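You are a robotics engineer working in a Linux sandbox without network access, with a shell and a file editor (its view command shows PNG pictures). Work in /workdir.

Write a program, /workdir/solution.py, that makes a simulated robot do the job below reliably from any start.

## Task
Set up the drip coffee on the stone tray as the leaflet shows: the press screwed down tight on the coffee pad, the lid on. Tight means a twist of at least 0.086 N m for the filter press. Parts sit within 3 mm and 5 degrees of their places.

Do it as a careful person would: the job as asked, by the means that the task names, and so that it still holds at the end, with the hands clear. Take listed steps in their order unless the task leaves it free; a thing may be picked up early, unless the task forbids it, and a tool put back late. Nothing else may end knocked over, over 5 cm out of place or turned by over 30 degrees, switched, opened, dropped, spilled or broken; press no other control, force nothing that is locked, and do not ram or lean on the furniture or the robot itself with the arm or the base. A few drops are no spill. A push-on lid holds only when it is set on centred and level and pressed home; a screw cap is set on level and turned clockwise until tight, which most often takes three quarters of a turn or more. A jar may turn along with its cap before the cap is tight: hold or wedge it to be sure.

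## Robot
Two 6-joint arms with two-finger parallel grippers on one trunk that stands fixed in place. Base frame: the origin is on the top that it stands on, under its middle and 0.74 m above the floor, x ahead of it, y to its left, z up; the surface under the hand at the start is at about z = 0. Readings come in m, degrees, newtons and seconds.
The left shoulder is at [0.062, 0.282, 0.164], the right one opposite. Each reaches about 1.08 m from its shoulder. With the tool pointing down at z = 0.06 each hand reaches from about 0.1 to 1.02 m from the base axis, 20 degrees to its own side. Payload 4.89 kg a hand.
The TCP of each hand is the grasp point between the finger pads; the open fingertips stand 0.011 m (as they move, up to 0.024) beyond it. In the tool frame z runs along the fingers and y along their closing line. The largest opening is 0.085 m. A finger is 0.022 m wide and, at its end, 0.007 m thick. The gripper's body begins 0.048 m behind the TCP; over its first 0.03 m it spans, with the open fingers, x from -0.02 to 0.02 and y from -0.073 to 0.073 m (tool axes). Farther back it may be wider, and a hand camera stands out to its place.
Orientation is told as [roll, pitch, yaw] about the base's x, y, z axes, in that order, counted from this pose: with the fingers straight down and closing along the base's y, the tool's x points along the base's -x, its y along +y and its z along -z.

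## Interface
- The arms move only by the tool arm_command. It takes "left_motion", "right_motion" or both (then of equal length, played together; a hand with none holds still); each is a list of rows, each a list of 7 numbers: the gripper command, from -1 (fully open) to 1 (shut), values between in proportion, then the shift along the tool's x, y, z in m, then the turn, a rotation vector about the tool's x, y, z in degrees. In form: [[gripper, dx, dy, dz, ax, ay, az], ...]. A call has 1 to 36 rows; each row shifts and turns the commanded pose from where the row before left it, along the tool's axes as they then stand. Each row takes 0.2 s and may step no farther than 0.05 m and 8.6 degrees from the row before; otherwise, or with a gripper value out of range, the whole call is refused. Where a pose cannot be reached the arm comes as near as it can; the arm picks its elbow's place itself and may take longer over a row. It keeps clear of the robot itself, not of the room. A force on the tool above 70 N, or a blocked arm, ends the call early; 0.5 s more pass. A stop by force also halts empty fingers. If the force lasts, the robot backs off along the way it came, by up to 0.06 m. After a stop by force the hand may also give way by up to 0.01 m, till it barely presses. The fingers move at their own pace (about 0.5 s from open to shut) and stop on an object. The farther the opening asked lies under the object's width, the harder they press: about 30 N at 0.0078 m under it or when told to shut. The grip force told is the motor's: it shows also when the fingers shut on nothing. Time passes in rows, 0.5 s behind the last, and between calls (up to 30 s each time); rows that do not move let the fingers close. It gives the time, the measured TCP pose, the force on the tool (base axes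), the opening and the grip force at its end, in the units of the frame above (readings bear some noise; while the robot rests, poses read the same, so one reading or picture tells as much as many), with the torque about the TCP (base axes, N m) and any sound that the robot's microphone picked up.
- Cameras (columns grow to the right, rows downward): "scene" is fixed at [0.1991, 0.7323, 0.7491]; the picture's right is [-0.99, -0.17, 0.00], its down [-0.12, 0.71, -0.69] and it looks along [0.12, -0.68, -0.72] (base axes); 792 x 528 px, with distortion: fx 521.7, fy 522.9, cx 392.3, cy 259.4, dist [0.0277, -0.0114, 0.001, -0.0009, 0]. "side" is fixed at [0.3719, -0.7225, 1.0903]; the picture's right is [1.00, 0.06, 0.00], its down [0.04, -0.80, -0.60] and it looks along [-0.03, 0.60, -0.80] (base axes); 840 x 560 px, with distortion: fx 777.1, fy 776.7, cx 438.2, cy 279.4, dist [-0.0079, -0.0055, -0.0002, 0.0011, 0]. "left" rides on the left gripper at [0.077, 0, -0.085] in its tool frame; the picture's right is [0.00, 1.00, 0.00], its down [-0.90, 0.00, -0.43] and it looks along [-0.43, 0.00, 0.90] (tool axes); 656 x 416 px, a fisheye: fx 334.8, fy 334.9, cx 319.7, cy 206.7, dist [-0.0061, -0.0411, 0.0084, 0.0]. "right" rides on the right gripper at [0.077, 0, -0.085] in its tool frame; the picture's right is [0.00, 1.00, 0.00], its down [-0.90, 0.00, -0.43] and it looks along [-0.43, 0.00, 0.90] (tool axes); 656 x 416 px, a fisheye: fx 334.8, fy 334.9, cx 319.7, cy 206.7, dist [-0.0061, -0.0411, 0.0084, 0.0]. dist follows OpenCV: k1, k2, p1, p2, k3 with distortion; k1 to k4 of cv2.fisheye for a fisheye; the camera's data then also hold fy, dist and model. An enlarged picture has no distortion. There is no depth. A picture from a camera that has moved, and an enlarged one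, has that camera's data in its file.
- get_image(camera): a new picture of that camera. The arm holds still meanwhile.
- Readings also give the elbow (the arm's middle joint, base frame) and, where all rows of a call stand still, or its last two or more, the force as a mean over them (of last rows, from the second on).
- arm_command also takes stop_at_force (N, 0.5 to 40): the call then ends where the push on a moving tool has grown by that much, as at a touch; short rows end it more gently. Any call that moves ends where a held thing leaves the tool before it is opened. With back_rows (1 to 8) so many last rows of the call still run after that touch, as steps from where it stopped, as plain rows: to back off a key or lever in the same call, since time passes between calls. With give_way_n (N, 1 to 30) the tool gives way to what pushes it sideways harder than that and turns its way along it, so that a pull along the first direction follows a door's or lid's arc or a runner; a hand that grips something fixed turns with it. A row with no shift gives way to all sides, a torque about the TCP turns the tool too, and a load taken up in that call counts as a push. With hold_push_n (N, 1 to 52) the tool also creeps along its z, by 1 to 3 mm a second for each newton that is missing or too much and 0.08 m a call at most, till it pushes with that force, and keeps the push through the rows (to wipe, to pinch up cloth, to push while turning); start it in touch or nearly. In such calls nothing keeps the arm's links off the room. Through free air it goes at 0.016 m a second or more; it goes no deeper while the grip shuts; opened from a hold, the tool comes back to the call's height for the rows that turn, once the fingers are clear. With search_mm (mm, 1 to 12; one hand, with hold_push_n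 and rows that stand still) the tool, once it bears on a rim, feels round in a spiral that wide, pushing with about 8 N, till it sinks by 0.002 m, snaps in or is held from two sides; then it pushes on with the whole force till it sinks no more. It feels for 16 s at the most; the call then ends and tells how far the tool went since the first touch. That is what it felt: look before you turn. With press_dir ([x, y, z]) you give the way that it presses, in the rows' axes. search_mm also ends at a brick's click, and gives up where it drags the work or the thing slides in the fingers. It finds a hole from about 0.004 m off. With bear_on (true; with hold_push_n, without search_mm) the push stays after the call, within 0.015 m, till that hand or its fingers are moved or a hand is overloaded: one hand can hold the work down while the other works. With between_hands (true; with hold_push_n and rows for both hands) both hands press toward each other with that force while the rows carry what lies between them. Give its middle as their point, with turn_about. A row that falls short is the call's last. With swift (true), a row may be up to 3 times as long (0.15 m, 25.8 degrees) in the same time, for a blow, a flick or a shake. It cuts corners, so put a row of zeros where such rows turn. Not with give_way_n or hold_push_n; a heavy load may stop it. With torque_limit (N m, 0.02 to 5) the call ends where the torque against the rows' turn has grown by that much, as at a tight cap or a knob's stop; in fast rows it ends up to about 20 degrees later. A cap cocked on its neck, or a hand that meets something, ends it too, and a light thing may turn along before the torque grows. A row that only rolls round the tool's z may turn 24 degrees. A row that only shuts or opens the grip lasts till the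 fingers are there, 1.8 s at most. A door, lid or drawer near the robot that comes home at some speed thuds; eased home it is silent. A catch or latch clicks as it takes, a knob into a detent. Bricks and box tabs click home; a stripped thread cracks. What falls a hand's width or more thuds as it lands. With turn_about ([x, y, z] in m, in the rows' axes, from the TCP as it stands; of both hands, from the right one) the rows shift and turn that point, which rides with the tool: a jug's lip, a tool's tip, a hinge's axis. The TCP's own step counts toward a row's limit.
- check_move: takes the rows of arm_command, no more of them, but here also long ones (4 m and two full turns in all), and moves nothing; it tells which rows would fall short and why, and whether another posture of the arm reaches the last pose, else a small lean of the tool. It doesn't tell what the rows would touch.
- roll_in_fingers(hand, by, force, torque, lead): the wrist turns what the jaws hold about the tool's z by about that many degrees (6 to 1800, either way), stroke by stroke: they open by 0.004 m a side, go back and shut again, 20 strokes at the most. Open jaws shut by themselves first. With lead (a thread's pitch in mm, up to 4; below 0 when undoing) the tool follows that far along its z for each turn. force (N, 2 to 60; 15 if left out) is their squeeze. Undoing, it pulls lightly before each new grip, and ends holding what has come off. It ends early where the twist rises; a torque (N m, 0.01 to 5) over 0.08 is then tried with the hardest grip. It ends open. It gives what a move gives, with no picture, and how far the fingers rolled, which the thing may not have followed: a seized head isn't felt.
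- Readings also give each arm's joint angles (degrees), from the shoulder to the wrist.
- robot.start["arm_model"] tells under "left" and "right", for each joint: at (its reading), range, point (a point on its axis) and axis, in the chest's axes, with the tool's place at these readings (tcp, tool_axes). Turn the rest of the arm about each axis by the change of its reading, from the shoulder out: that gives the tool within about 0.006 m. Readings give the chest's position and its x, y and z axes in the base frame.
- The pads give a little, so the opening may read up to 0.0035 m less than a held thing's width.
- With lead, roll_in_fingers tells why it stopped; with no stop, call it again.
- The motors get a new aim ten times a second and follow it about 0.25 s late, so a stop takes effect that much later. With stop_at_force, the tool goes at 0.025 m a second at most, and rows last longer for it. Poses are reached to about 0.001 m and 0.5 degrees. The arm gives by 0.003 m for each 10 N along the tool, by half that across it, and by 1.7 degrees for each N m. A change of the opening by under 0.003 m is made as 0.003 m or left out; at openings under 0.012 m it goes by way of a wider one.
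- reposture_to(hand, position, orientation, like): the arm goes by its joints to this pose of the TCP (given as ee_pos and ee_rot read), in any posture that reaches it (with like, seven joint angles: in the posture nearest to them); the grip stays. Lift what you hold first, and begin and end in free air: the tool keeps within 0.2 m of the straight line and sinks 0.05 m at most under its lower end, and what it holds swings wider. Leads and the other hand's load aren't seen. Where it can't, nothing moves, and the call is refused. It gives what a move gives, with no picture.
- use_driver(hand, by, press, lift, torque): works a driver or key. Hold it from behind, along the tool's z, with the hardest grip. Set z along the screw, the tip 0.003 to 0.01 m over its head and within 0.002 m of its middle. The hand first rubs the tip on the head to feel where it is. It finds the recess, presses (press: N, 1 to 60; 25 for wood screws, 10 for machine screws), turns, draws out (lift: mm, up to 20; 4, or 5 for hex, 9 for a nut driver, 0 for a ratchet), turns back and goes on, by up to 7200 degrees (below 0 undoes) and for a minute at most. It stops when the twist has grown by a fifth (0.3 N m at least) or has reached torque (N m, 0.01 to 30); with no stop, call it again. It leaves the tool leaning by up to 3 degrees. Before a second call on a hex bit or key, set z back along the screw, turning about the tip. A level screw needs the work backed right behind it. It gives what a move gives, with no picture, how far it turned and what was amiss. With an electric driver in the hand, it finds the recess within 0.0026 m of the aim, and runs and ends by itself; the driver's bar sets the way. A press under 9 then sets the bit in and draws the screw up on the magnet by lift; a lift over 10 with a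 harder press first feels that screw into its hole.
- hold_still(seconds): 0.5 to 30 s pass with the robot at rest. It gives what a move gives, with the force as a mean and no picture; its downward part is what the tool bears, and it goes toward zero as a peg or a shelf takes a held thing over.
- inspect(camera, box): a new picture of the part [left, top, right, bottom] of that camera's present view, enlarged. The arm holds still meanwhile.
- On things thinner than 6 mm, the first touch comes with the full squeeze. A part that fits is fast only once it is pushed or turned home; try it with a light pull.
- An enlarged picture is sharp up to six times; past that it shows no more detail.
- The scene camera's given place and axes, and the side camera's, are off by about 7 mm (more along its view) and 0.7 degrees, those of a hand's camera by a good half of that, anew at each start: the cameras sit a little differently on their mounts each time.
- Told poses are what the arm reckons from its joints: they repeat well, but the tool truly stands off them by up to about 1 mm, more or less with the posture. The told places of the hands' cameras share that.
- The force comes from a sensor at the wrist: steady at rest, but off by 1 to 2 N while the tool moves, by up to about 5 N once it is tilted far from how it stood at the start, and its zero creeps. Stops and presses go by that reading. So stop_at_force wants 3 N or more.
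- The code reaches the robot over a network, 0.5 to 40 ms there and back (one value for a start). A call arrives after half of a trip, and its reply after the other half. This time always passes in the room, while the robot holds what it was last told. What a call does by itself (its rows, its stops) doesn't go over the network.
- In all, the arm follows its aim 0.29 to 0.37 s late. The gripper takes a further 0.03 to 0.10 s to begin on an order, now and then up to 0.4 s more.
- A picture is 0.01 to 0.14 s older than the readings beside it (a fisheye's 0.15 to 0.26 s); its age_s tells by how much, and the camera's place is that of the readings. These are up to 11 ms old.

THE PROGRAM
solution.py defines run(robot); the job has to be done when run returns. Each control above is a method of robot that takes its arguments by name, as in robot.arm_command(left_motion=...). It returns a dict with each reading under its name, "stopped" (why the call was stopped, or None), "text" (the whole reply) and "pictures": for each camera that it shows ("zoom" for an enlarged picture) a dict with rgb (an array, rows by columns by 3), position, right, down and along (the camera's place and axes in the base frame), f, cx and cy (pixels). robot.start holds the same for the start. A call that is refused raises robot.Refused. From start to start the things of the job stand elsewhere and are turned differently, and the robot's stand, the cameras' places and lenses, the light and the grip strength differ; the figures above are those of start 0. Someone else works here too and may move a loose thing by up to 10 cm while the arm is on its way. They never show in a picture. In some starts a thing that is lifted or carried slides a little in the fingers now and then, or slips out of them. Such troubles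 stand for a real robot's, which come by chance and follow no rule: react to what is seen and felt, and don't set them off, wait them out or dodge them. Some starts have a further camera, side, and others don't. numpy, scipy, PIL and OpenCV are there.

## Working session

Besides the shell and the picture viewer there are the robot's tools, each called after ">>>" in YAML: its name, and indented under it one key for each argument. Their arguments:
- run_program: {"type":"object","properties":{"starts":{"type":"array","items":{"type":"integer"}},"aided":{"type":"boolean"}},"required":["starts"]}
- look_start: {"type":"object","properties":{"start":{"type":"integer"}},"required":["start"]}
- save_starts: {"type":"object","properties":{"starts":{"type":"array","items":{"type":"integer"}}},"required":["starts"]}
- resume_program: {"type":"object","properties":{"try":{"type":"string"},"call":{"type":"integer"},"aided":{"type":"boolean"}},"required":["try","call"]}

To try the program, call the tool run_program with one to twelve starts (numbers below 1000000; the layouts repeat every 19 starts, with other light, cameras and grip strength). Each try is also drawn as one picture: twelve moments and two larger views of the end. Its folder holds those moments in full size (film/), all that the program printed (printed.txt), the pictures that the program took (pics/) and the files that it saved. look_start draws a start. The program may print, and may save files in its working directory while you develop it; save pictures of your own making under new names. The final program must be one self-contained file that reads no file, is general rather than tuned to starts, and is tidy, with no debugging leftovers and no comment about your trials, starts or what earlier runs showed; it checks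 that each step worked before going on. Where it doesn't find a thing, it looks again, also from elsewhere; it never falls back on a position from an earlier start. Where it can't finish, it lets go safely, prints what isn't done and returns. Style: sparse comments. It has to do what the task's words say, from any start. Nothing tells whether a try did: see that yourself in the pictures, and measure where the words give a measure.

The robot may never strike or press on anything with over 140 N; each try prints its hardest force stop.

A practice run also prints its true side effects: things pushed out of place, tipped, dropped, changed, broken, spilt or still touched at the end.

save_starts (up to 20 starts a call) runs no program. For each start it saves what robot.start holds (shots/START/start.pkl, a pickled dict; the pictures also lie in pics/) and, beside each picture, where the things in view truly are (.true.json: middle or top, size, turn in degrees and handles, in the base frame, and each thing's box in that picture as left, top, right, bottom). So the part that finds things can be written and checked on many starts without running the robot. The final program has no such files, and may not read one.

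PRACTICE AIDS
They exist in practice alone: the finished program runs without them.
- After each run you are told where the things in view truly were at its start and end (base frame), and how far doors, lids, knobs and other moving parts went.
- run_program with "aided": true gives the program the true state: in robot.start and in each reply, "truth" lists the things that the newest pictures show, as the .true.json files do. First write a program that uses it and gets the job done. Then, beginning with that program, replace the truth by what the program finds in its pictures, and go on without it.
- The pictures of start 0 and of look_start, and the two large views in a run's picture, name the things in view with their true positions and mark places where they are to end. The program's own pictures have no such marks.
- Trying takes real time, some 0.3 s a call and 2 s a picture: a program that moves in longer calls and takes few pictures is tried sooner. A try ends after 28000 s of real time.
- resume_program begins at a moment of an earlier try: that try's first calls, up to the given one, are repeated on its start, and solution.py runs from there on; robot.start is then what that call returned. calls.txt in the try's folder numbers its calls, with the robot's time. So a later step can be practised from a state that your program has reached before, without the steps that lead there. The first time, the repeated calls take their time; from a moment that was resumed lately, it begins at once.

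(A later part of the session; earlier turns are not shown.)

```bash
cd /workdir && cat dev/p2_rig.py
```

```text
# ---------------------------------------------------------------- moving

class Trouble(Exception):
    """A step went wrong in a way that another attempt may mend."""


class Slipped(Trouble):
    pass


class Lost(Trouble):
    pass


def line(a, b):
    return lambda t: blend(a, b, t)


def swing(hand, a, b):
    """The way from a to b on which all joints turn evenly, or None."""
    start, end = joints_for(hand, a), joints_for(hand, b)
    if start is None or end is None:
        return None
    return lambda t: posture(hand, start + (end - start) * t)[0]


def strides(leg, stride, twist):
    probe = [leg(t) for t in np.linspace(0, 1, 13)]
    steps = np.array([step_between(a, b) for a, b in zip(probe, probe[1:])])
    return 12 * max(np.linalg.norm(steps[:, :3], axis=1).max() / stride,
                    np.linalg.norm(steps[:, 3:], axis=1).max() / twist)


def spaced(leg, stride, twist, easing=1):
    """Poses along a leg, no more than stride and twist apart, with shorter steps at its ends."""
    length = strides(leg, stride, twist)
    for rows in count(1):
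        index = np.arange(1, rows + 1)
        pace = np.minimum(1, np.minimum(index, index[::-1]) / easing)
        if pace.sum() >= length:
            return [leg(t) for t in np.cumsum(pace) / pace.sum()]


class Rig:
    """The robot's controls, in terms of tool poses."""

    def __init__(self, robot):
        self.robot = robot
        self.readings = robot.start
        self.offset = {hand: np.eye(4) for hand in SIDE}
        self.mount = {hand: np.eye(4) for hand in SIDE}
        self.lens = {hand: robot.start['pictures'][hand] for hand in SIDE}
        self.seat = {hand: inverse(self.pose(hand)) @ camera_frame(self.lens[hand]) for hand in SIDE}
        self.aim = {hand: self.pose(hand) for hand in SIDE}
        self.jaws = {hand: OPEN for hand in SIDE}

    def read(self, hand, what):
        return np.array(self.readings[f'{hand}_{what}'])

    def pose(self, hand):
        rotation = Rotation.from_euler('xyz', self.read(hand, 'ee_rot'), degrees=True)
        return self.offset[hand] @ frame(rotation.as_matrix(), self.read(hand, 'ee_pos')) @ DOWN

    def opening(self, hand):
        return float(self.read(hand, 'gripper_width'))

    def rest(self, seconds=0.5):
        self.readings = self.robot.hold_still(seconds=seconds)

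    def rows(self, hand, poses):
        grip = float(np.clip(1 - 2 * self.jaws[hand] / OPEN, -1, 1))
        poses = [self.aim[hand], *poses]
        return [[grip, *step_between(a, b).round(7).tolist()] for a, b in zip(poses, poses[1:])]

    def send(self, hand, poses, in_touch=False, **options):
        """Plays the poses; returns why the robot stopped early, or None."""
        for i in range(0, len(poses), 36):
            part = poses[i:i + 36]
            try:
                self.readings = self.robot.arm_command(**{f'{hand}_motion': self.rows(hand, part)}, **options)
            except self.robot.Refused as refusal:
                raise Trouble(f'the {hand} arm refused: {refusal}') from None
            stop, reached = self.readings['stopped'], self.pose(hand)
            if not stop and np.linalg.norm(reached[:3, 3] - part[-1][:3, 3]) > 0.008:
                stop = 'it fell short'
            if stop:
                # A stop makes both arms' measured poses their commanded ones.
                self.aim = {each: self.pose(each) for each in SIDE}
                if 'left the tool' in stop:
                    raise Slipped(f'the part slipped out of the {hand} hand')
                return stop
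            self.aim[hand] = part[-1] if in_touch else blend(part[-1], reached, 0.4)
        return None

    def travel(self, hand, legs, pace=1.0):
        for leg in legs:
            if strides(leg, 0.0003, 0.15) > 1:
                stop = self.send(hand, spaced(leg, 0.04 * pace, 7.2, easing=3))
                if stop:
                    raise Trouble(f'the {hand} arm stopped: {stop}')

    def go(self, hand, pose, pace=0.5):
        self.travel(hand, [line(self.aim[hand], pose)], pace)

    def feel(self, hand, pose, force=4, creep=0.0):
        """Moves straight to the pose, creeping over the last stretch, until it touches something; tells whether."""
        start = self.aim[hand]
        near = blend(pose, start, min(1, creep / (np.linalg.norm((pose - start)[:3, 3]) + 1e-9)))
        poses = spaced(line(start, near), 0.005, 3) + (spaced(line(near, pose), 1.2 * MM, 1) if creep else [])
        return self.send(hand, poses, bool(creep), stop_at_force=force) is not None

    def roll(self, hand, angle, stride, **options):
        """Turns the tool about its own axis; returns how far it got and whether it was stopped."""
        start = self.aim[hand]
        angles = np.linspace(0, angle, 1 + int(np.ceil(abs(angle) / stride)))[1:]
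        if self.send(hand, [start @ turn(z=each) for each in angles], True, **options):
            return wrap(yaw_of(inverse(start) @ self.aim[hand]) - angle / 2) + angle / 2, True
        return angle, False

    def grip(self, hand, opening):
        if abs(opening - self.jaws[hand]) > 0.001:
            self.jaws[hand] = opening
            self.send(hand, [self.aim[hand]], in_touch=True)
        return self.opening(hand)

    def allows(self, hand, legs):
        """Asks the robot whether the arm can follow the legs without meeting the robot itself."""
        poses = [pose for leg in legs for pose in spaced(leg, 0.12, 25)]
        try:
            reply = self.robot.check_move(**{f'{hand}_motion': self.rows(hand, poses[:36])})
        except self.robot.Refused:
            return False
        return 'fall short' not in reply['text']

    def balls(self, hand):
        joints = np.delete(self.read(hand, 'joint angles'), 2)
        return np.r_[moved_balls(self.pose(hand), hand_balls(self.opening(hand))), posture(hand, joints)[1]]

    def picture(self, hand, points=None):
        """The hand camera's view: all of it, or enlarged round the given points."""
        self.rest()
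        tool = self.pose(hand)
        if points is None:
            shot = self.robot.get_image(camera=hand)['pictures'][hand]
        else:
            lens = self.lens[hand]
            spots = to_pixels(lens, apply(inverse(tool @ self.mount[hand] @ self.seat[hand]), points))
            size = lens['rgb'].shape[1::-1]
            low = np.clip(spots.min(0), 0, np.subtract(size, 60))
            high = np.clip(spots.max(0), low + 60, size)
            shot = self.robot.inspect(camera=hand, box=[int(v) for v in (*low, *high)])['pictures']['zoom']
        seat = inverse(tool) @ self.offset[hand] @ camera_frame(shot)
        return View(shot, tool, self.mount[hand], seat)


# ---------------------------------------------------------------- keeping clear

CRUISE = 0.1  # on its way the hand and its load stay above all that stands on the table
FENCE = 0.72


def block_distance(points, pose, length, width, height, radius=0.0):
    """Distance to a block with rounded corners."""
    x, y, z = apply(inverse(pose), points).T
    beside = np.hypot(np.maximum(np.abs(x) - length / 2, 0), np.maximum(np.abs(y) - width / 2, 0)) - radius
    return np.hypot(np.maximum(beside, 0), np.maximum(np.abs(z - height / 2) - height / 2, 0))


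class Room:
    """Where things are, as last seen."""

    def __init__(self):
        self.leaflet = None
        self.places = {}

    def gap(self, balls, without=()):
        points = balls[:, :3]
        gaps = [np.maximum(FENCE - points[:, 1], points[:, 2] - 0.42)]
        if self.leaflet is None:
            gaps.append(np.maximum(0.42 + 0.7 * points[:, 2] - points[:, 0], points[:, 2] - LEAFLET_SIZE[2]))
        else:
            depth, _, height = LEAFLET_SIZE
            x, _, z = apply(inverse(self.leaflet), points).T
            block = block_distance(points, self.leaflet @ shift(x=depth / 2), *LEAFLET_SIZE)
            gaps.append(np.maximum(block, (z * depth - x * height) / np.hypot(depth, height)) - 0.005)
            gaps.append(self.leaflet[0, 3] + depth + 0.02 - points[:, 0])
        for part, pose in self.places.items():
            if part not in without:
                gaps.append(block_distance(points, pose, 0, 0, part.height, part.radius))
                if part is TRAY:
                    gaps.append(block_distance(points, pose, *TRAY_SIZE))
                if part is CHAMBER:
                    gaps.append(block_distance(points, pose, 0.068, 0, 0.045, 0.007))
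        return float((np.min(gaps, 0) - balls[:, 3]).min())

    def could_stand(self, spot):
        """Whether a part can be at this spot at all."""
        point = np.array([[*spot[:2, 3], 0.02, 0.01]])
        return spot[0, 3] > -0.15 and ball_gap(point, np.r_[BASES, MAST]) > 0 and self.gap(point, STACK) > 0


class Planner:
    """Finds and follows clear ways for the arms."""

    def __init__(self, rig, room):
        self.rig, self.room = rig, room
        self.load = {hand: None for hand in SIDE}
        self.parked = {hand: arm_balls(hand, posture(hand, PARKED)[0], OPEN) for hand in SIDE}

    def clearance(self, hand, pose, opening, load=None, without=(), floor=0.0, other_arm=None):
        """The least gap between the arm, with its load, and all else. A joint near its limit counts as one."""
        joints = joints_for(hand, pose)
        if joints is None:
            return -1.0
        links, tool = posture(hand, joints)[1], hand_balls(opening)
        if load:
            tool = np.r_[tool, np.c_[apply(load[1], outline(load[0])), np.zeros(32)]]
        outer = np.r_[links[14:], moved_balls(pose, tool)]
        if (outer[:, 2] - outer[:, 3]).min() < floor:
            return -1.0
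        if other_arm is None:
            other_arm = self.parked[OTHER[hand]]
        balls = np.r_[links[:14], outer]
        return min(self.room.gap(balls, without), ball_gap(balls, MAST), ball_gap(balls, other_arm) - 0.005,
                   ball_gap(outer, np.r_[BASES, links[:7]]) - 0.005,
                   0.003 * np.minimum(joints - JOINT_LOW, JOINT_HIGH - joints).min())

    def ways(self, hand, goal):
        """Candidate ways to the goal, the plainest first, each as legs with their least height."""
        start = self.rig.aim[hand]
        if strides(line(start, goal), 0.1, 40) < 1:
            yield [(line(start, goal), 0)]
        for via in [[], *([posture(hand, joints)[0]] for joints in DRAWN_IN)]:
            for height in (0, 0.15, 0.18, 0.21, 0.25, 0.3, 0.36, 0.44):
                stops = [raised(start, height), *via, raised(goal, height)]
                swings = [(swing(hand, a, b), CRUISE) for a, b in zip(stops, stops[1:])]
                if all(leg for leg, _ in swings):
                    yield [(line(start, stops[0]), 0), *swings, (line(stops[-1], goal), 0)]

    def bring(self, hand, goal, *onward):
        """Takes the hand to the goal if there is a clear way and it can go on from there; tells whether."""
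        rig, load = self.rig, self.load[hand]
        opening, other_arm = rig.opening(hand), rig.balls(OTHER[hand])

        def gap(pose, floor=0.0):
            return self.clearance(hand, pose, opening, load, (), floor, other_arm)

        ends = [(pose[:3, 3], gap(pose) - 0.002) for pose in (rig.aim[hand], goal)]
        if ends[1][1] < -0.002:
            return False
        ends[0] = (ends[0][0], max(ends[0][1], -0.03))

        def is_clear(pose, floor, margin):
            needed = min(margin, *(least + 0.1 * np.linalg.norm(pose[:3, 3] - end) for end, least in ends))
            return gap(pose, floor) >= needed

        clear_ways = (way for margin in (0.02, 0.008) for way in self.ways(hand, goal)
                      if all(is_clear(pose, floor, margin) for leg, floor in way for pose in spaced(leg, 0.025, 10)))
        for way in islice(clear_ways, 3):
            legs = [leg for leg, _ in way]
            if rig.allows(hand, legs + [line(a, b) for a, b in zip((goal, *onward), onward)]):
                rig.travel(hand, legs, 0.6 if load else 1.0)
                return True
        return False

    def draw_back(self, hand):
        goal = posture(hand, PARKED)[0]
        return strides(line(self.rig.aim[hand], goal), 0.02, 5) < 1 or self.bring(hand, goal)

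    def park(self, hand):
        """Takes the arm out of the way; if it is boxed in, the other one goes first."""
        if not self.draw_back(hand) and not (self.draw_back(OTHER[hand]) and self.draw_back(hand)):
            raise Trouble(f'the {hand} arm has no clear way back')

    def effort(self, hand, pose):
        """A cost for going to this pose, which also counts an awkward posture."""
        joints, now = joints_for(hand, pose), joints_for(hand, self.rig.aim[hand])
        change = 0 if now is None else np.linalg.norm(joints - now)
        awkward = [45 - joints[2], joints[2] - 150, abs(joints[4] - 90) - 60, (abs(joints[5]) - 140) / 2]
        return change / 100 + np.maximum(awkward, 0).sum() / 10

    def work_at(self, hand, *poses):
        """Like bring, with the other arm out of the way first."""
        self.park(OTHER[hand])
        return self.bring(hand, *poses)
```

```bash
cd /workdir && sed -n 1,420p dev/p4_job.py
```

```text
# ---------------------------------------------------------------- the job

VANTAGES = [(0.3, 0.32, -90), (0.38, 0.36, 0), (0.38, 0.06, 0), (0.3, 0.06, -90)]
RING_VIEWS = [(-110, 0, 0.215), (-60, 28, 0.25), (-30, 0, 0.3), (40, 0, 0.215), (60, 28, 0.25), (110, 0, 0.215),
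              (0, 25, 0.3), (150, 0, 0.25), (0, -15, 0.3), (-150, 0, 0.25), (75, 0, 0.3), (-75, 0, 0.3)]
TIGHT, FIRM = 0.12, 0.2  # N m: the least twist that is accepted, and the one aimed at
SCREWED_DOWN = 25.5 * MM  # the press's foot above the chamber's, at most


def base_of(part):
    """The part that this one is centred on."""
    return STACK[min(STACK.index(part) - 1, STACK.index(CHAMBER))]


def grasp_on(part, side=1, lean=0):
    """The tool's pose in the part's frame, before any turn about the part's axis."""
    reach, height = part.pinch
    tips = shift(0, side * reach, height) @ DOWN @ turn(x=side * part.roll) @ turn(y=lean)
    return tips @ shift(z=-fingertip(part.jaws[2]))


def has_fallen(pose):
    return tilt_of(pose) > 55


def yaws_for(part):
    return (0, 180) if len(part.dark) else range(0, 360, 15)


def straight_on(hand, point):
    """The tool's yaw above this point with the last joint in the middle of its range."""
    x, y = (point[:2] - SHOULDER[:2] * [1, SIDE[hand]])
    return np.degrees(np.arctan2(y, x) + SIDE[hand] * np.arcsin(min(1, ASIDE / np.hypot(x, y))))


class Job:
    def __init__(self, robot):
        self.rig, self.room = Rig(robot), Room()
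        self.planner = Planner(self.rig, self.room)
        self.places = self.room.places
        self.stacked = [TRAY]
        self.hand = 'left'
        self.view = None
        self.tight = self.in_line = False
        self.failures = 0

    # -------- looking

    def overlook(self, hand, vantages, height=0.45):
        views = []
        for x, y, yaw in vantages:
            if self.planner.work_at(hand, looking_at((x, y, 0), yaw, CAMERA_SLANT, height)):
                self.hand = hand
                views.append(self.rig.picture(hand))
        return views

    def survey(self, attempt):
        """Views of the whole table, from a little elsewhere with each attempt."""
        dx, dy, turned = [(0, 0, 0), (-0.09, 0.07, 25), (0.04, -0.08, -30)][attempt % 3]
        views = []
        for hand in (self.hand, OTHER[self.hand]):
            side = SIDE[hand]
            views += self.overlook(hand, [(x + dx, 0.05 + side * (y + dy), side * (yaw + turned))
                                          for x, y, yaw in VANTAGES])
        return views

    def is_free(self, spot, without):
        """Whether a part could be at this spot, given where the others are."""
        return self.room.could_stand(spot) and all(
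            apart(spot, at) > other.radius + 0.015 for other, at in self.places.items() if other not in without)

    def spot_parts(self, views, parts):
        """Notes where the views show those parts standing; returns the ones found."""
        found = find_parts(views, parts, lambda spot: self.is_free(spot, parts)) if views else {}
        for part, pose in found.items():
            turned = squared_up(views, pose) if part is TRAY else None
            self.places[part] = pose if turned is None else turned
        return found

    def get_bearings(self):
        for hand in SIDE:
            self.rig.go(hand, raised(self.rig.aim[hand], 0.38), 1)
        views = []
        for attempt in range(3):
            views += self.survey(attempt)
            self.room.leaflet = find_leaflet(views) if views else None
            if self.room.leaflet is not None and TRAY in self.spot_parts(views, STACK):
                break
        else:
            raise Trouble('the tray or the leaflet was not found')
        first = self.hand
        self.calibrate(first)
        ring_at = self.places[TRAY]
        self.calibrate(OTHER[first])
        if apart(ring_at, self.places[TRAY]) < 0.003:
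            self.rig.offset[self.hand] = shift(*(ring_at - self.places[TRAY])[:3, 3])
            self.rig.aim[self.hand] = self.rig.pose(self.hand)
            self.places[TRAY] = ring_at
        self.spot_parts(views, STACK[1:])

    def calibrate(self, hand):
        """Finds how the hand's camera really sits by looking at the tray's ring from all round."""
        for attempt in range(1, 5):
            tray, sightings = self.places[TRAY], []
            centre = apply(tray, [0, 0, TRAY.height])
            for yaw, pitch, distance in RING_VIEWS:
                pose = looking_at(centre, straight_on(hand, centre) + yaw, pitch, distance, 22)
                if len(sightings) < 6 and self.planner.work_at(hand, pose):
                    self.hand = hand
                    view = self.rig.picture(hand, apply(tray, outline(TRAY, 0.02)))
                    seen, share = locate(view, TRAY, tray, 0.025, 0.012, 2)
                    if share < 0.7:
                        self.spot_parts(self.survey(attempt), STACK)
                        break
                    sightings.append((view, seen))
            if len(sightings) >= 4:
                mount, centre, miss = mount_from(sightings)
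                if miss < 1.5 * MM:
                    self.rig.mount[hand][:] = mount
                    self.places[TRAY] = upright(*centre, 0, yaw_of(tray))
                    return
        raise Trouble(f'the {hand} camera could not be checked against the tray')

    def sweeps(self, part):
        """Views round the part's last place, then of the whole table, with the parts to look for in them."""
        if part in self.places:
            x, y = self.places[part][:2, 3]
            ahead = straight_on(self.hand, self.places[part][:3, 3])
            near = [(x + 0.05, y, ahead), (x - 0.04, y + 0.06, ahead + 70), (x - 0.04, y - 0.06, ahead - 70)]
            yield self.overlook(self.hand, near, 0.4), [part]
        for attempt in range(3):
            yield self.survey(attempt), STACK[len(self.stacked):]

    def leads(self, part):
        """Places where the part may be, standing or fallen, on the table or on the tray."""
        if part in self.places:
            yield self.places[part]
        for views, parts in self.sweeps(part):
            if part in self.spot_parts(views, parts):
                yield self.places[part]
            for shape in shapes_of(part)[::-1] if views else ():
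                fits = likely_poses(views, shape, (0, TRAY_SIZE[2]), lambda spot: self.is_free(spot, [part]), 300)
                poses = [pose for _, pose in fits]
                yield from islice((pose for i, pose in enumerate(poses)
                                   if all(apart(pose, other) > 0.05 for other in poses[:i])), 2)

    def examine(self, part, lead):
        """Looks at a place from three sides; returns the part's pose there, or None."""
        middle = apply(lead, [0, 0, part.height / 2])
        box = middle + list(product((-0.065, 0.065), (-0.065, 0.065), (-0.03, 0.03)))
        views = []
        for hand, turned in product((self.hand, OTHER[self.hand]), (-120, 0, 120, 60, -60, 165)):
            pose = looking_at(middle, straight_on(hand, middle) + turned, -8, 0.29)
            if len(views) < 3 and self.planner.work_at(hand, pose):
                self.hand = hand
                views.append(self.rig.picture(hand, box))
        levels = {0, TRAY_SIZE[2] / 2, TRAY_SIZE[2], round(lead[2, 3], 2)}
        fits = [fit for shape in shapes_of(part) * (len(views) > 1) for fit in
                likely_poses(views, shape, levels, lambda spot: self.is_free(spot, [part, *self.stacked]), 30)]
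        share, pose = max(fits, key=lambda fit: fit[0], default=(0, None))
        return levelled(part, pose) if share > 0.55 or share > 0.33 and has_fallen(pose) else None

    def search(self, part):
        for lead in self.leads(part):
            pose = self.examine(part, lead)
            if pose is not None:
                self.places[part] = pose
                return
        raise Lost(f'the {part.name} was not found')

    def look(self, hand, part, guess, span=0.012, lift=0.002, tilt=2):
        """The part's pose from a close picture, or None if it isn't seen near the guess."""
        self.view = self.rig.picture(hand, apply(guess, outline(part, span + 0.003)))
        return self.measure(part, guess, span, lift, tilt)

    def measure(self, part, guess, span=0.012, lift=0.004, tilt=4):
        pose, share = locate(self.view, part, guess, span, lift, tilt)
        if share < (0.25 if part is BOWL else 0.38):
            return None
        shows_yaw = part is CHAMBER or part is PRESS and self.rig.opening(self.hand) > 0.012
        turned = turned_to_match(self.view, part, pose) if shows_yaw else None
        return pose if turned is None else turned

    def look_down(self, hand, part, slant=25):
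        """Goes above a part of the stack and measures it anew."""
        top = apply(self.places[part], [0, 0, part.height])
        top[2] = max(top[2], self.stack_top())
        yaw = yaw_of(self.rig.aim[hand] @ DOWN) if self.rig.aim[hand][2, 3] < 0.45 else straight_on(hand, top)
        for turned in (0, 45, -45, 90, -90, 135, -135):
            if self.planner.bring(hand, looking_at(top, yaw + turned, 0, 0.17, slant)):
                pose = self.look(hand, part, self.places[part], 0.012, 0.004, 4)
                if pose is not None:
                    self.places[part] = levelled(part, pose)
                    return self.places[part]
        return None

    def stack_top(self):
        return max(part.seat + part.height for part in self.stacked)

    def check_tray(self):
        """Measures from above how the tray is turned."""
        x, y = self.places[TRAY][:2, 3]
        for hand, turned in product((self.hand, OTHER[self.hand]), (0, 60, -60)):
            views = self.overlook(hand, [(x, y, straight_on(hand, np.array([x, y])) + turned)], 0.5)
            pose = squared_up(views, self.places[TRAY])
            if pose is not None:
                self.places[TRAY] = pose
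                return
        raise Trouble("the tray's edges were not seen")

    # -------- picking and placing

    def whim(self, *option):
        """A little chance among the costs, so that a step that has failed is tried another way."""
        return Random(f'{self.failures} {option}').uniform(0, 1.5 * self.failures)

    def target(self, part):
        """Where the part belongs: on the one below it, drawn a little toward the tray's axis."""
        base, tray = self.places[base_of(part)], self.places[TRAY]
        nudge = (tray - base)[:2, 3] / 2 if base_of(part) is not CHAMBER else np.zeros(2)
        nudge *= min(1, 0.6 * MM / (np.linalg.norm(nudge) + 1e-9))
        return upright(*(base[:2, 3] + nudge), base[2, 3] + part.seat - base_of(part).seat, yaw_of(tray))

    def over(self, part, target, held):
        """The tool's poses for setting a part down: aside for a look, above the target, and down."""
        down = target @ inverse(held)
        above = shift(z=max(self.stack_top() - target[2, 3], 0) + 0.012) @ down
        aside = shift(*(0.7 * (target[:3, 3] - apply(down, CAMERA_AT))[:2]), 0.008) @ above
        if part is PAD:
            tips = apply(down, [[x, 0, fingertip(part.jaws[2])] for x in (0.011, -0.011)])
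            down = shift(z=max(0, self.stack_top() + 2 * MM - tips[:, 2].min())) @ down
        return raised(aside, above[2, 3]), raised(above, down[2, 3] + 0.015), down

    def placings(self, hand, part, held):
        """The turns about the stack's axis with which the hand can set the part down, best first."""
        options, target = [], self.target(part)
        for yaw in yaws_for(part) if part is CHAMBER else range(0, 360, 20):
            aside, above, down = self.over(part, target @ turn(z=yaw), held)
            gap = min(self.planner.clearance(hand, down, part.jaws[3], without=[part, *self.stacked[1:]]),
                      *(self.planner.clearance(hand, pose, part.jaws[2], (part, held), [part, *self.stacked])
                        for pose in (aside, above)))
            if gap > 0:
                options.append((self.planner.effort(hand, down) - 300 * min(gap, 0.02), yaw))
        return [yaw for _, yaw in sorted(options)]

    def grasps(self, part):
        """The ways to take the part, best first, as hand, pose above it and pose on it."""
        options, place = [], self.places[part]
        for leans in ((0,), (12, -12), (25, -25)):
            for hand, side, lean in product(SIDE, (1, -1) if part.pinch[0] else (1,), leans):
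                grasp = grasp_on(part, side, lean)
                cost = abs(lean) / 4 + (hand != self.hand)
                cost += 0 if self.placings(hand, part, inverse(grasp)) else 30
                for yaw in yaws_for(part):
                    on = place @ turn(z=yaw) @ grasp
                    above = raised(shift(z=part.height - part.pinch[1] + 0.04) @ on, CRUISE + 0.03)
                    without = [part, *self.stacked[1:]] if apart(place, self.places[TRAY]) < 0.015 else [part]
                    gap = min(self.planner.clearance(hand, pose, part.jaws[0], without=without)
                              for pose in (on, blend(on, above, 0.4), above))
                    if gap > -0.005:
                        effort = self.planner.effort(hand, above) + self.whim(hand, side, lean, yaw)
                        options.append((cost + effort - 400 * min(gap, 0.015), hand, above, on))
            options.sort(key=lambda option: option[0])
            if len(options) > 3 and options[3][0] < 0:
                break
        return [option[1:] for option in options]

    def approach(self, part):
        """Brings a hand above the part and makes sure that the part is there."""
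        looked_from = None
        for _ in range(6):
            if has_fallen(self.places[part]):
                self.stand_up(part)
                self.search(part)
                continue
            for hand, above, on in self.grasps(part)[:40]:
                if self.planner.work_at(hand, above, on):
                    break
            else:
                raise Trouble(f'no hand can get at the {part.name}')
            self.hand = hand
            self.rig.grip(hand, part.jaws[0])
            if looked_from is not None and strides(line(looked_from, above), 0.015, 20) < 1:
                return hand, above, on
            pose = self.look(hand, part, self.places[part], 0.016)
            if pose is None:
                self.search(part)
            else:
                self.places[part] = levelled(part, pose)
            looked_from = None if pose is None else above
        raise Trouble(f'the {part.name} was not seen from close by')

    def take_hold(self, part):
        rig = self.rig
        hand, above, on = self.approach(part)
        grasp = inverse(self.places[part]) @ on
        if rig.feel(hand, on) and rig.pose(hand)[2, 3] > on[2, 3] + 1.5 * MM:
            raise Trouble(f'the fingers met something on their way to the {part.name}')
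        pose = self.look(hand, part, self.places[part], 0.006)
        if pose is None or apart(levelled(part, pose), self.places[part]) > 0.005:
            raise Trouble(f'the {part.name} is not between the fingers')
        self.places[part] = shift(*(levelled(part, pose) - self.places[part])[:2, 3]) @ self.places[part]
        rig.go(hand, self.places[part] @ grasp, 0.1)
        if abs(rig.grip(hand, part.jaws[1]) - part.jaws[2]) > min(0.004, 0.8 * part.jaws[2]):
            raise Trouble(f'the fingers did not close on the {part.name}')
        return hand

    def let_go(self, hand, part):
        self.rig.grip(hand, part.jaws[3])
        self.rig.go(hand, shift(z=part.height - part.pinch[1] + 0.03) @ self.rig.aim[hand], 0.25)

    def pick_up(self, part):
        rig, hand = self.rig, self.take_hold(part)
        self.planner.load[hand] = part, inverse(rig.pose(hand)) @ self.places[part]
        lift = max(CRUISE, self.places[part][2, 3] + 0.05) - self.places[part][2, 3] + 0.005
        if rig.feel(hand, shift(z=0.02) @ rig.aim[hand], 10):
            raise Trouble(f'the {part.name} did not come free')
        rig.go(hand, shift(z=lift - 0.02) @ rig.aim[hand], 0.3)
        self.check_load(hand)
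        del self.places[part]
        return hand

    def check_load(self, hand):
        """Measures how the part sits in the fingers."""
        part, held = self.planner.load[hand]
        pose = self.look(hand, part, self.rig.pose(hand) @ held, 0.012, 0.006, 6)
        if pose is None:
            raise Slipped(f'the {part.name} is no longer seen in the {hand} hand')
        self.planner.load[hand] = part, inverse(self.rig.pose(hand)) @ pose
        return self.planner.load[hand][1]

    def set_down(self, hand):
        """Puts the load on the stack."""
        rig, planner = self.rig, self.planner
        part, held = planner.load[hand]
        base = base_of(part)
        for yaw in self.placings(hand, part, held):
            if planner.work_at(hand, *self.over(part, self.target(part) @ turn(z=yaw), held)):
                break
        else:
            raise Trouble(f'the {hand} hand cannot bring the {part.name} to its place')
        pose = self.look(hand, base, self.places[base])
        if pose is not None:
            self.places[base] = levelled(base, pose)
        if base in (BOWL, GLASS, PLATE) and (pose is None or self.fault(base) > 0.9):
            self.stacked.remove(base)
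        if pose is None or base not in self.stacked:
            raise Trouble(f'the {base.name} is not where it was')
        target = self.target(part) @ turn(z=yaw)
        for _ in range(4):
            above = self.over(part, target, held)[1]
            rig.go(hand, above, 0.3)
            held = self.check_load(hand)
            _, better, down = self.over(part, target, held)
            if strides(line(above, better), 0.003, 3) > 1:
                continue
            rig.go(hand, better, 0.1)
            rig.feel(hand, shift(z=MM if part is PLATE else -1.5 * MM) @ down, 3, 0.013)
            if rig.pose(hand)[2, 3] < down[2, 3] + (7 if part is PRESS else 2.5) * MM:
                break
        else:
            raise Trouble(f'the {part.name} does not go down into its place')
        self.places[part], planner.load[hand] = target, None
        self.let_go(hand, part)

    # -------- mishaps

    def landings(self, hand, part, held):
        """The tool's poses that set a load on a free spot of the table, with its tilt; the most upright first."""
        spots = sorted(product(np.arange(0.2, 0.5, 0.04), np.arange(-0.36, 0.37, 0.04)), key=lambda spot: abs(
            spot[1]) / 10 - min(0.12, self.room.gap(np.array([[*spot, 0.01, 0]]), [part])))
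        for tilt in range(0, 50, 8):
            down = shift(z=part.radius * np.sin(np.radians(tilt))) @ turn(y=tilt) @ inverse(held)
            balls = moved_balls(down, hand_balls(0.07))
            short = max(0, 0.003 - (balls[:, 2] - balls[:, 3]).min())
            for spot, yaw in product(spots[:10] * bool(short < 0.008), range(0, 360, 30)):
                pose = upright(*spot, short, yaw) @ down
                if min(self.planner.clearance(hand, pose @ shift(z=-back), 0.07, without=[part])
                       for back in (0, 0.06)) > 0.012:
                    yield tilt, pose

    def put_aside(self, hand):
        """Sets the load on a free spot; failing that, on whatever is under it."""
        rig, (part, held) = self.rig, self.planner.load[hand]
        for _, down in islice(self.landings(hand, part, held), 30):
            if self.planner.work_at(hand, shift(z=CRUISE + 0.03) @ down, down):
                break
        else:
            down = shift(z=-(rig.aim[hand] @ held)[2, 3]) @ rig.aim[hand]
        rig.feel(hand, shift(z=-MM) @ down, 4, 0.008)
        self.note_release(hand)
        rig.grip(hand, min(OPEN, rig.opening(hand) + 0.016))
        rig.go(hand, rig.aim[hand] @ shift(z=-0.06), 0.25)

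    def note_release(self, hand):
        part, held = self.planner.load[hand]
        self.places[part], self.planner.load[hand] = upright(*(self.rig.pose(hand) @ held)[:2, 3]), None

    def hoists(self, part):
        """The ways to take a fallen part, best first: the hand leans over its top, to turn it upright."""
        options, place, waist = [], self.places[part], FALLEN[part].waist
        for hand, lean, camera in product(SIDE, (45, 35, 25, 12, 0), (0, 180)):
            tips = place @ shift(z=waist.height) @ turn(y=lean - tilt_of(place)) @ turn(z=camera) @ DOWN
            on = tips @ shift(z=0.009 - fingertip(2 * waist.radius))
            gap = min(self.planner.clearance(hand, on @ shift(z=-back), 2 * waist.radius + 0.014, without=[part])
                      for back in (0, 0.04, 0.08))
            if gap > -0.012:
                for tilt, _ in islice(self.landings(hand, part, inverse(on) @ place), 1):
                    cost = (tilt + abs(lean - 40)) / 10 + self.planner.effort(hand, on) + self.whim(hand, lean, camera)
                    options.append((cost - 400 * min(gap, 0.015), hand, on))
        return [option[1:] for option in sorted(options, key=lambda option: option[0])]

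    def stand_up(self, part):
        rig, width = self.rig, 2 * FALLEN[part].waist.radius
        for hand, on in self.hoists(part):
            if self.planner.work_at(hand, on @ shift(z=-0.08), on):
                break
        else:
```

```bash
cd /workdir && sed -n 421,900p dev/p4_job.py
```

```text
            raise Trouble(f'no hand can get at the fallen {part.name}')
        self.hand = hand
        rig.grip(hand, width + 0.014)
        if rig.feel(hand, on) and np.linalg.norm((rig.pose(hand) - on)[:3, 3]) > 0.005:
            raise Trouble(f'the fingers met something on their way to the fallen {part.name}')
        if abs(rig.grip(hand, width - 0.012) - width) > 0.006:
            raise Trouble(f'the fingers did not close on the fallen {part.name}')
        self.planner.load[hand] = part, inverse(rig.pose(hand)) @ self.places.pop(part)
        rig.go(hand, shift(z=CRUISE + 0.02) @ rig.aim[hand], 0.3)
        self.put_aside(hand)

    def recover(self):
        """Lifts the hands and empties them without dropping anything."""
        for hand in SIDE:
            if self.planner.load[hand] is None and self.rig.aim[hand][2, 3] < 0.25:
                self.rig.grip(hand, min(OPEN, self.rig.opening(hand) + 0.012))
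            self.rig.feel(hand, raised(self.rig.aim[hand], 0.25), 15)
            if self.planner.load[hand]:
                self.put_aside(hand)

    # -------- the steps

    def fault(self, part):
        """How far the part is from its place, as a share of what the task allows."""
        pose, target = self.places[part], self.target(part)
        faults = [apart(pose, target) / 0.003, abs(pose[2, 3] - target[2, 3]) / 0.003, tilt_of(pose) / 5]
        if part is CHAMBER:
            faults.append(abs(wrap(yaw_of(pose) - yaw_of(target), 180)) / 5)
        return max(faults)

    def is_home(self, part):
        """Looks whether the part sits in its place. The pad and the press settle only with the screwing."""
        if part not in self.places or apart(self.places[part], self.target(part)) > 0.03:
            return False
        self.places[part] = self.target(part)
        inside = part in (PAD, PRESS)
        allowed = 2 if inside else 0.65 if self.failures < 3 and part is not LID else 0.9
        return self.look_down(self.hand, part, 5 if inside else 25) is not None and self.fault(part) < allowed

    def add(self, part):
        if part is CHAMBER:
            self.check_tray()
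        if not (self.failures and self.is_home(part)):
            if self.failures or part not in self.places:
                self.search(part)
            self.set_down(self.pick_up(part))
            if not self.is_home(part):
                raise Trouble(f'the {part.name} did not come to rest in its place')
        self.stacked.append(part)

    def next_step(self):
        part = STACK[len(self.stacked)]
        if part is LID and not self.tight:
            return 'screwing down the press', self.screw_press
        if part is LID and not self.in_line:
            return 'lining up the chamber', self.straighten
        return f'placing the {part.name}', lambda: self.add(part)

    def build(self):
        """Takes the steps in the leaflet's order, repeating those that fail."""
        tries, troubled = Counter(), False
        while LID not in self.stacked:
            name, step = self.next_step()
            self.failures = tries[name]
            tries[name] += 1
            if self.failures > 7:
                raise Trouble(f'{name} failed too often')
            try:
                if troubled:
                    self.recover()
                step()
                troubled = False
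            except Lost:
                raise
            except Trouble as trouble:
                print(trouble)
                troubled = True
                for hand in SIDE:
                    if isinstance(trouble, Slipped) and self.planner.load[hand]:
                        self.note_release(hand)

    # -------- screwing

    def holds(self):
        """Ways to hold the chamber from the side, best first, with the turning hand's lowest yaw."""
        options, yaws = [], np.arange(-180, 180, 15)
        inside = [PLATE, CHAMBER, PAD, PRESS]
        for holder in SIDE:
            turner = OTHER[holder]
            tools = [upright(*self.places[PRESS][:3, 3], yaw) @ grasp_on(PRESS) for yaw in yaws]
            alone = [self.planner.clearance(turner, tool, 0.034, without=inside) for tool in tools]
            sweep = [arm_balls(turner, tool, 0.034)[8:] if gap > 0 else None for tool, gap in zip(tools, alone)]
            for end, aside, dip, camera in product((0, 180), range(-32, 33, 8), (0, 8, 16), (1, -1)):
                hold = (self.places[CHAMBER] @ shift(z=0.04) @ turn(z=end + aside) @ DOWN
                        @ turn(y=camera * (90 - dip)) @ shift(z=-0.007))
                gap = min(self.planner.clearance(holder, hold @ shift(z=-back), OPEN, without=inside)
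                          for back in (0, 0.06))
                if gap > 0:
                    balls = arm_balls(holder, hold, 0.06)
                    gaps = [-1 if arm is None else min(free, ball_gap(balls, arm), ball_gap(balls[-20:], arm) / 3)
                            for arm, free in zip(sweep, alone)]
                    windows = [np.roll(gaps, -i)[:13].min() for i in range(len(yaws))]
                    if max(windows) > 0:
                        cost = abs(aside) / 20 + self.planner.effort(holder, hold) / 2 + self.whim(end, aside, dip)
                        cost -= 400 * min(gap, 0.02) + 400 * min(max(windows), 0.02)
                        options.append((cost, holder, hold, yaws[np.argmax(windows)]))
        return [option[1:] for option in sorted(options, key=lambda option: option[0])]

    def screw_press(self):
        """One hand holds the chamber, which would otherwise turn along, and the other turns the press."""
        rig = self.rig
        self.look_inside()
        for holder, hold, low in self.holds():
            if self.planner.work_at(holder, hold @ shift(z=-0.06), hold):
                break
        else:
            raise Trouble('no hand can hold the chamber')
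        self.hand = OTHER[holder]
        rig.grip(holder, OPEN)
        try:
            if rig.feel(holder, hold):
                raise Trouble('the fingers met something on their way to the chamber')
            if abs(rig.grip(holder, CHAMBER.jaws[1]) - CHAMBER.jaws[2]) > 0.004:
                raise Trouble('the fingers did not close on the chamber')
            if self.look_down(self.hand, PRESS, 5) is None:
                raise Trouble('the press was not seen in the chamber')
            self.turn_press(self.hand, low)
            self.tight = True
        finally:
            rig.grip(holder, OPEN)
            with suppress(Trouble):
                self.planner.draw_back(self.hand)
            rig.feel(holder, hold @ shift(z=-0.06), 10)

    def look_inside(self):
        """Measures the chamber and the press in it."""
        self.planner.park(OTHER[self.hand])
        chamber = self.look_down(self.hand, CHAMBER, 5)
        press = None if chamber is None else self.measure(PRESS, upright(*chamber[:2, 3], PRESS.seat - MM))
        if press is None:
            raise Trouble('the press was not seen in the chamber')
        self.places[PRESS] = levelled(PRESS, press)

    def straighten(self):
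        """Slides and turns the chamber into line if the screwing has moved it."""
        tray = self.places[TRAY]
        axis = upright(*(tray + self.places[GLASS])[:2, 3] / 2)
        for slack in np.minimum(2, np.arange(4) / 3 + 1 + self.failures / 2):
            self.look_inside()
            chamber = self.places[CHAMBER]
            if (self.places[PRESS] - chamber)[2, 3] > SCREWED_DOWN:
                self.tight = False
                raise Trouble('the press did not go down on the pad')
            if apart(chamber, axis) < 1.3 * MM * slack and abs(wrap(yaw_of(tray) - yaw_of(chamber), 180)) < 2 * slack:
                self.in_line = True
                return
            hand = self.take_hold(CHAMBER)
            chamber = self.places[CHAMBER]
            mend = axis @ turn(z=wrap(yaw_of(tray) - yaw_of(chamber), 180)) @ shift(*-chamber[:2, 3])
            self.rig.send(hand, spaced(line(self.rig.aim[hand], mend @ self.rig.aim[hand]), MM, 2), True)
            self.let_go(hand, CHAMBER)
        raise Trouble('the chamber does not stay in line')

    def turn_press(self, hand, low):
        """Turns the press by half turns, with the tool's yaw between low + 180 and low, until it is tight."""
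        rig, press = self.rig, self.places[PRESS]
        left = (yaw_of(press) - low) % 180
        on = upright(*press[:3, 3], low + left) @ grasp_on(PRESS)
        if not self.planner.bring(hand, shift(z=0.045) @ on, on):
            raise Trouble('no hand can get at the press')
        try:
            rig.grip(hand, 0.034)
            rig.feel(hand, on)
            for _ in range(14):
                zero = rig.read(hand, 'torque')[2]
                if abs(rig.grip(hand, 0) - PRESS.jaws[2]) > 0.003:
                    raise Trouble("the fingers did not close on the press's wing")
                rig.send(hand, [rig.aim[hand] @ shift(z=MM)], True)
                while left > 1:
                    turned, snug = rig.roll(hand, left, 12, torque_limit=TIGHT)
                    left -= turned
                    for needed in (FIRM, FIRM, FIRM, TIGHT) * snug:
                        left -= rig.roll(hand, 4, 2)[0]
                        rig.rest()
                        if rig.read(hand, 'torque')[2] - zero > needed:
                            return
                rig.grip(hand, 0.034)
                rig.send(hand, [rig.aim[hand] @ shift(z=-MM)], True)
                left -= rig.roll(hand, -180, 23)[0]
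            raise Trouble('the press turns without getting tight')
        finally:
            rig.grip(hand, 0.034)
            rig.go(hand, shift(z=0.06) @ rig.aim[hand], 0.25)

    def withdraw(self):
        with suppress(Trouble):
            self.recover()
        for hand in SIDE:
            with suppress(Trouble):
                self.planner.park(hand)


def run(robot):
    job = Job(robot)
    try:
        job.get_bearings()
        job.build()
        print('the drip coffee is set up')
    except Trouble as trouble:
        missing = [part.name for part in STACK if part not in job.stacked] + ['screwing'] * (not job.tight)
        print(f'{trouble}; not done:', ', '.join(missing))
    job.withdraw()
```

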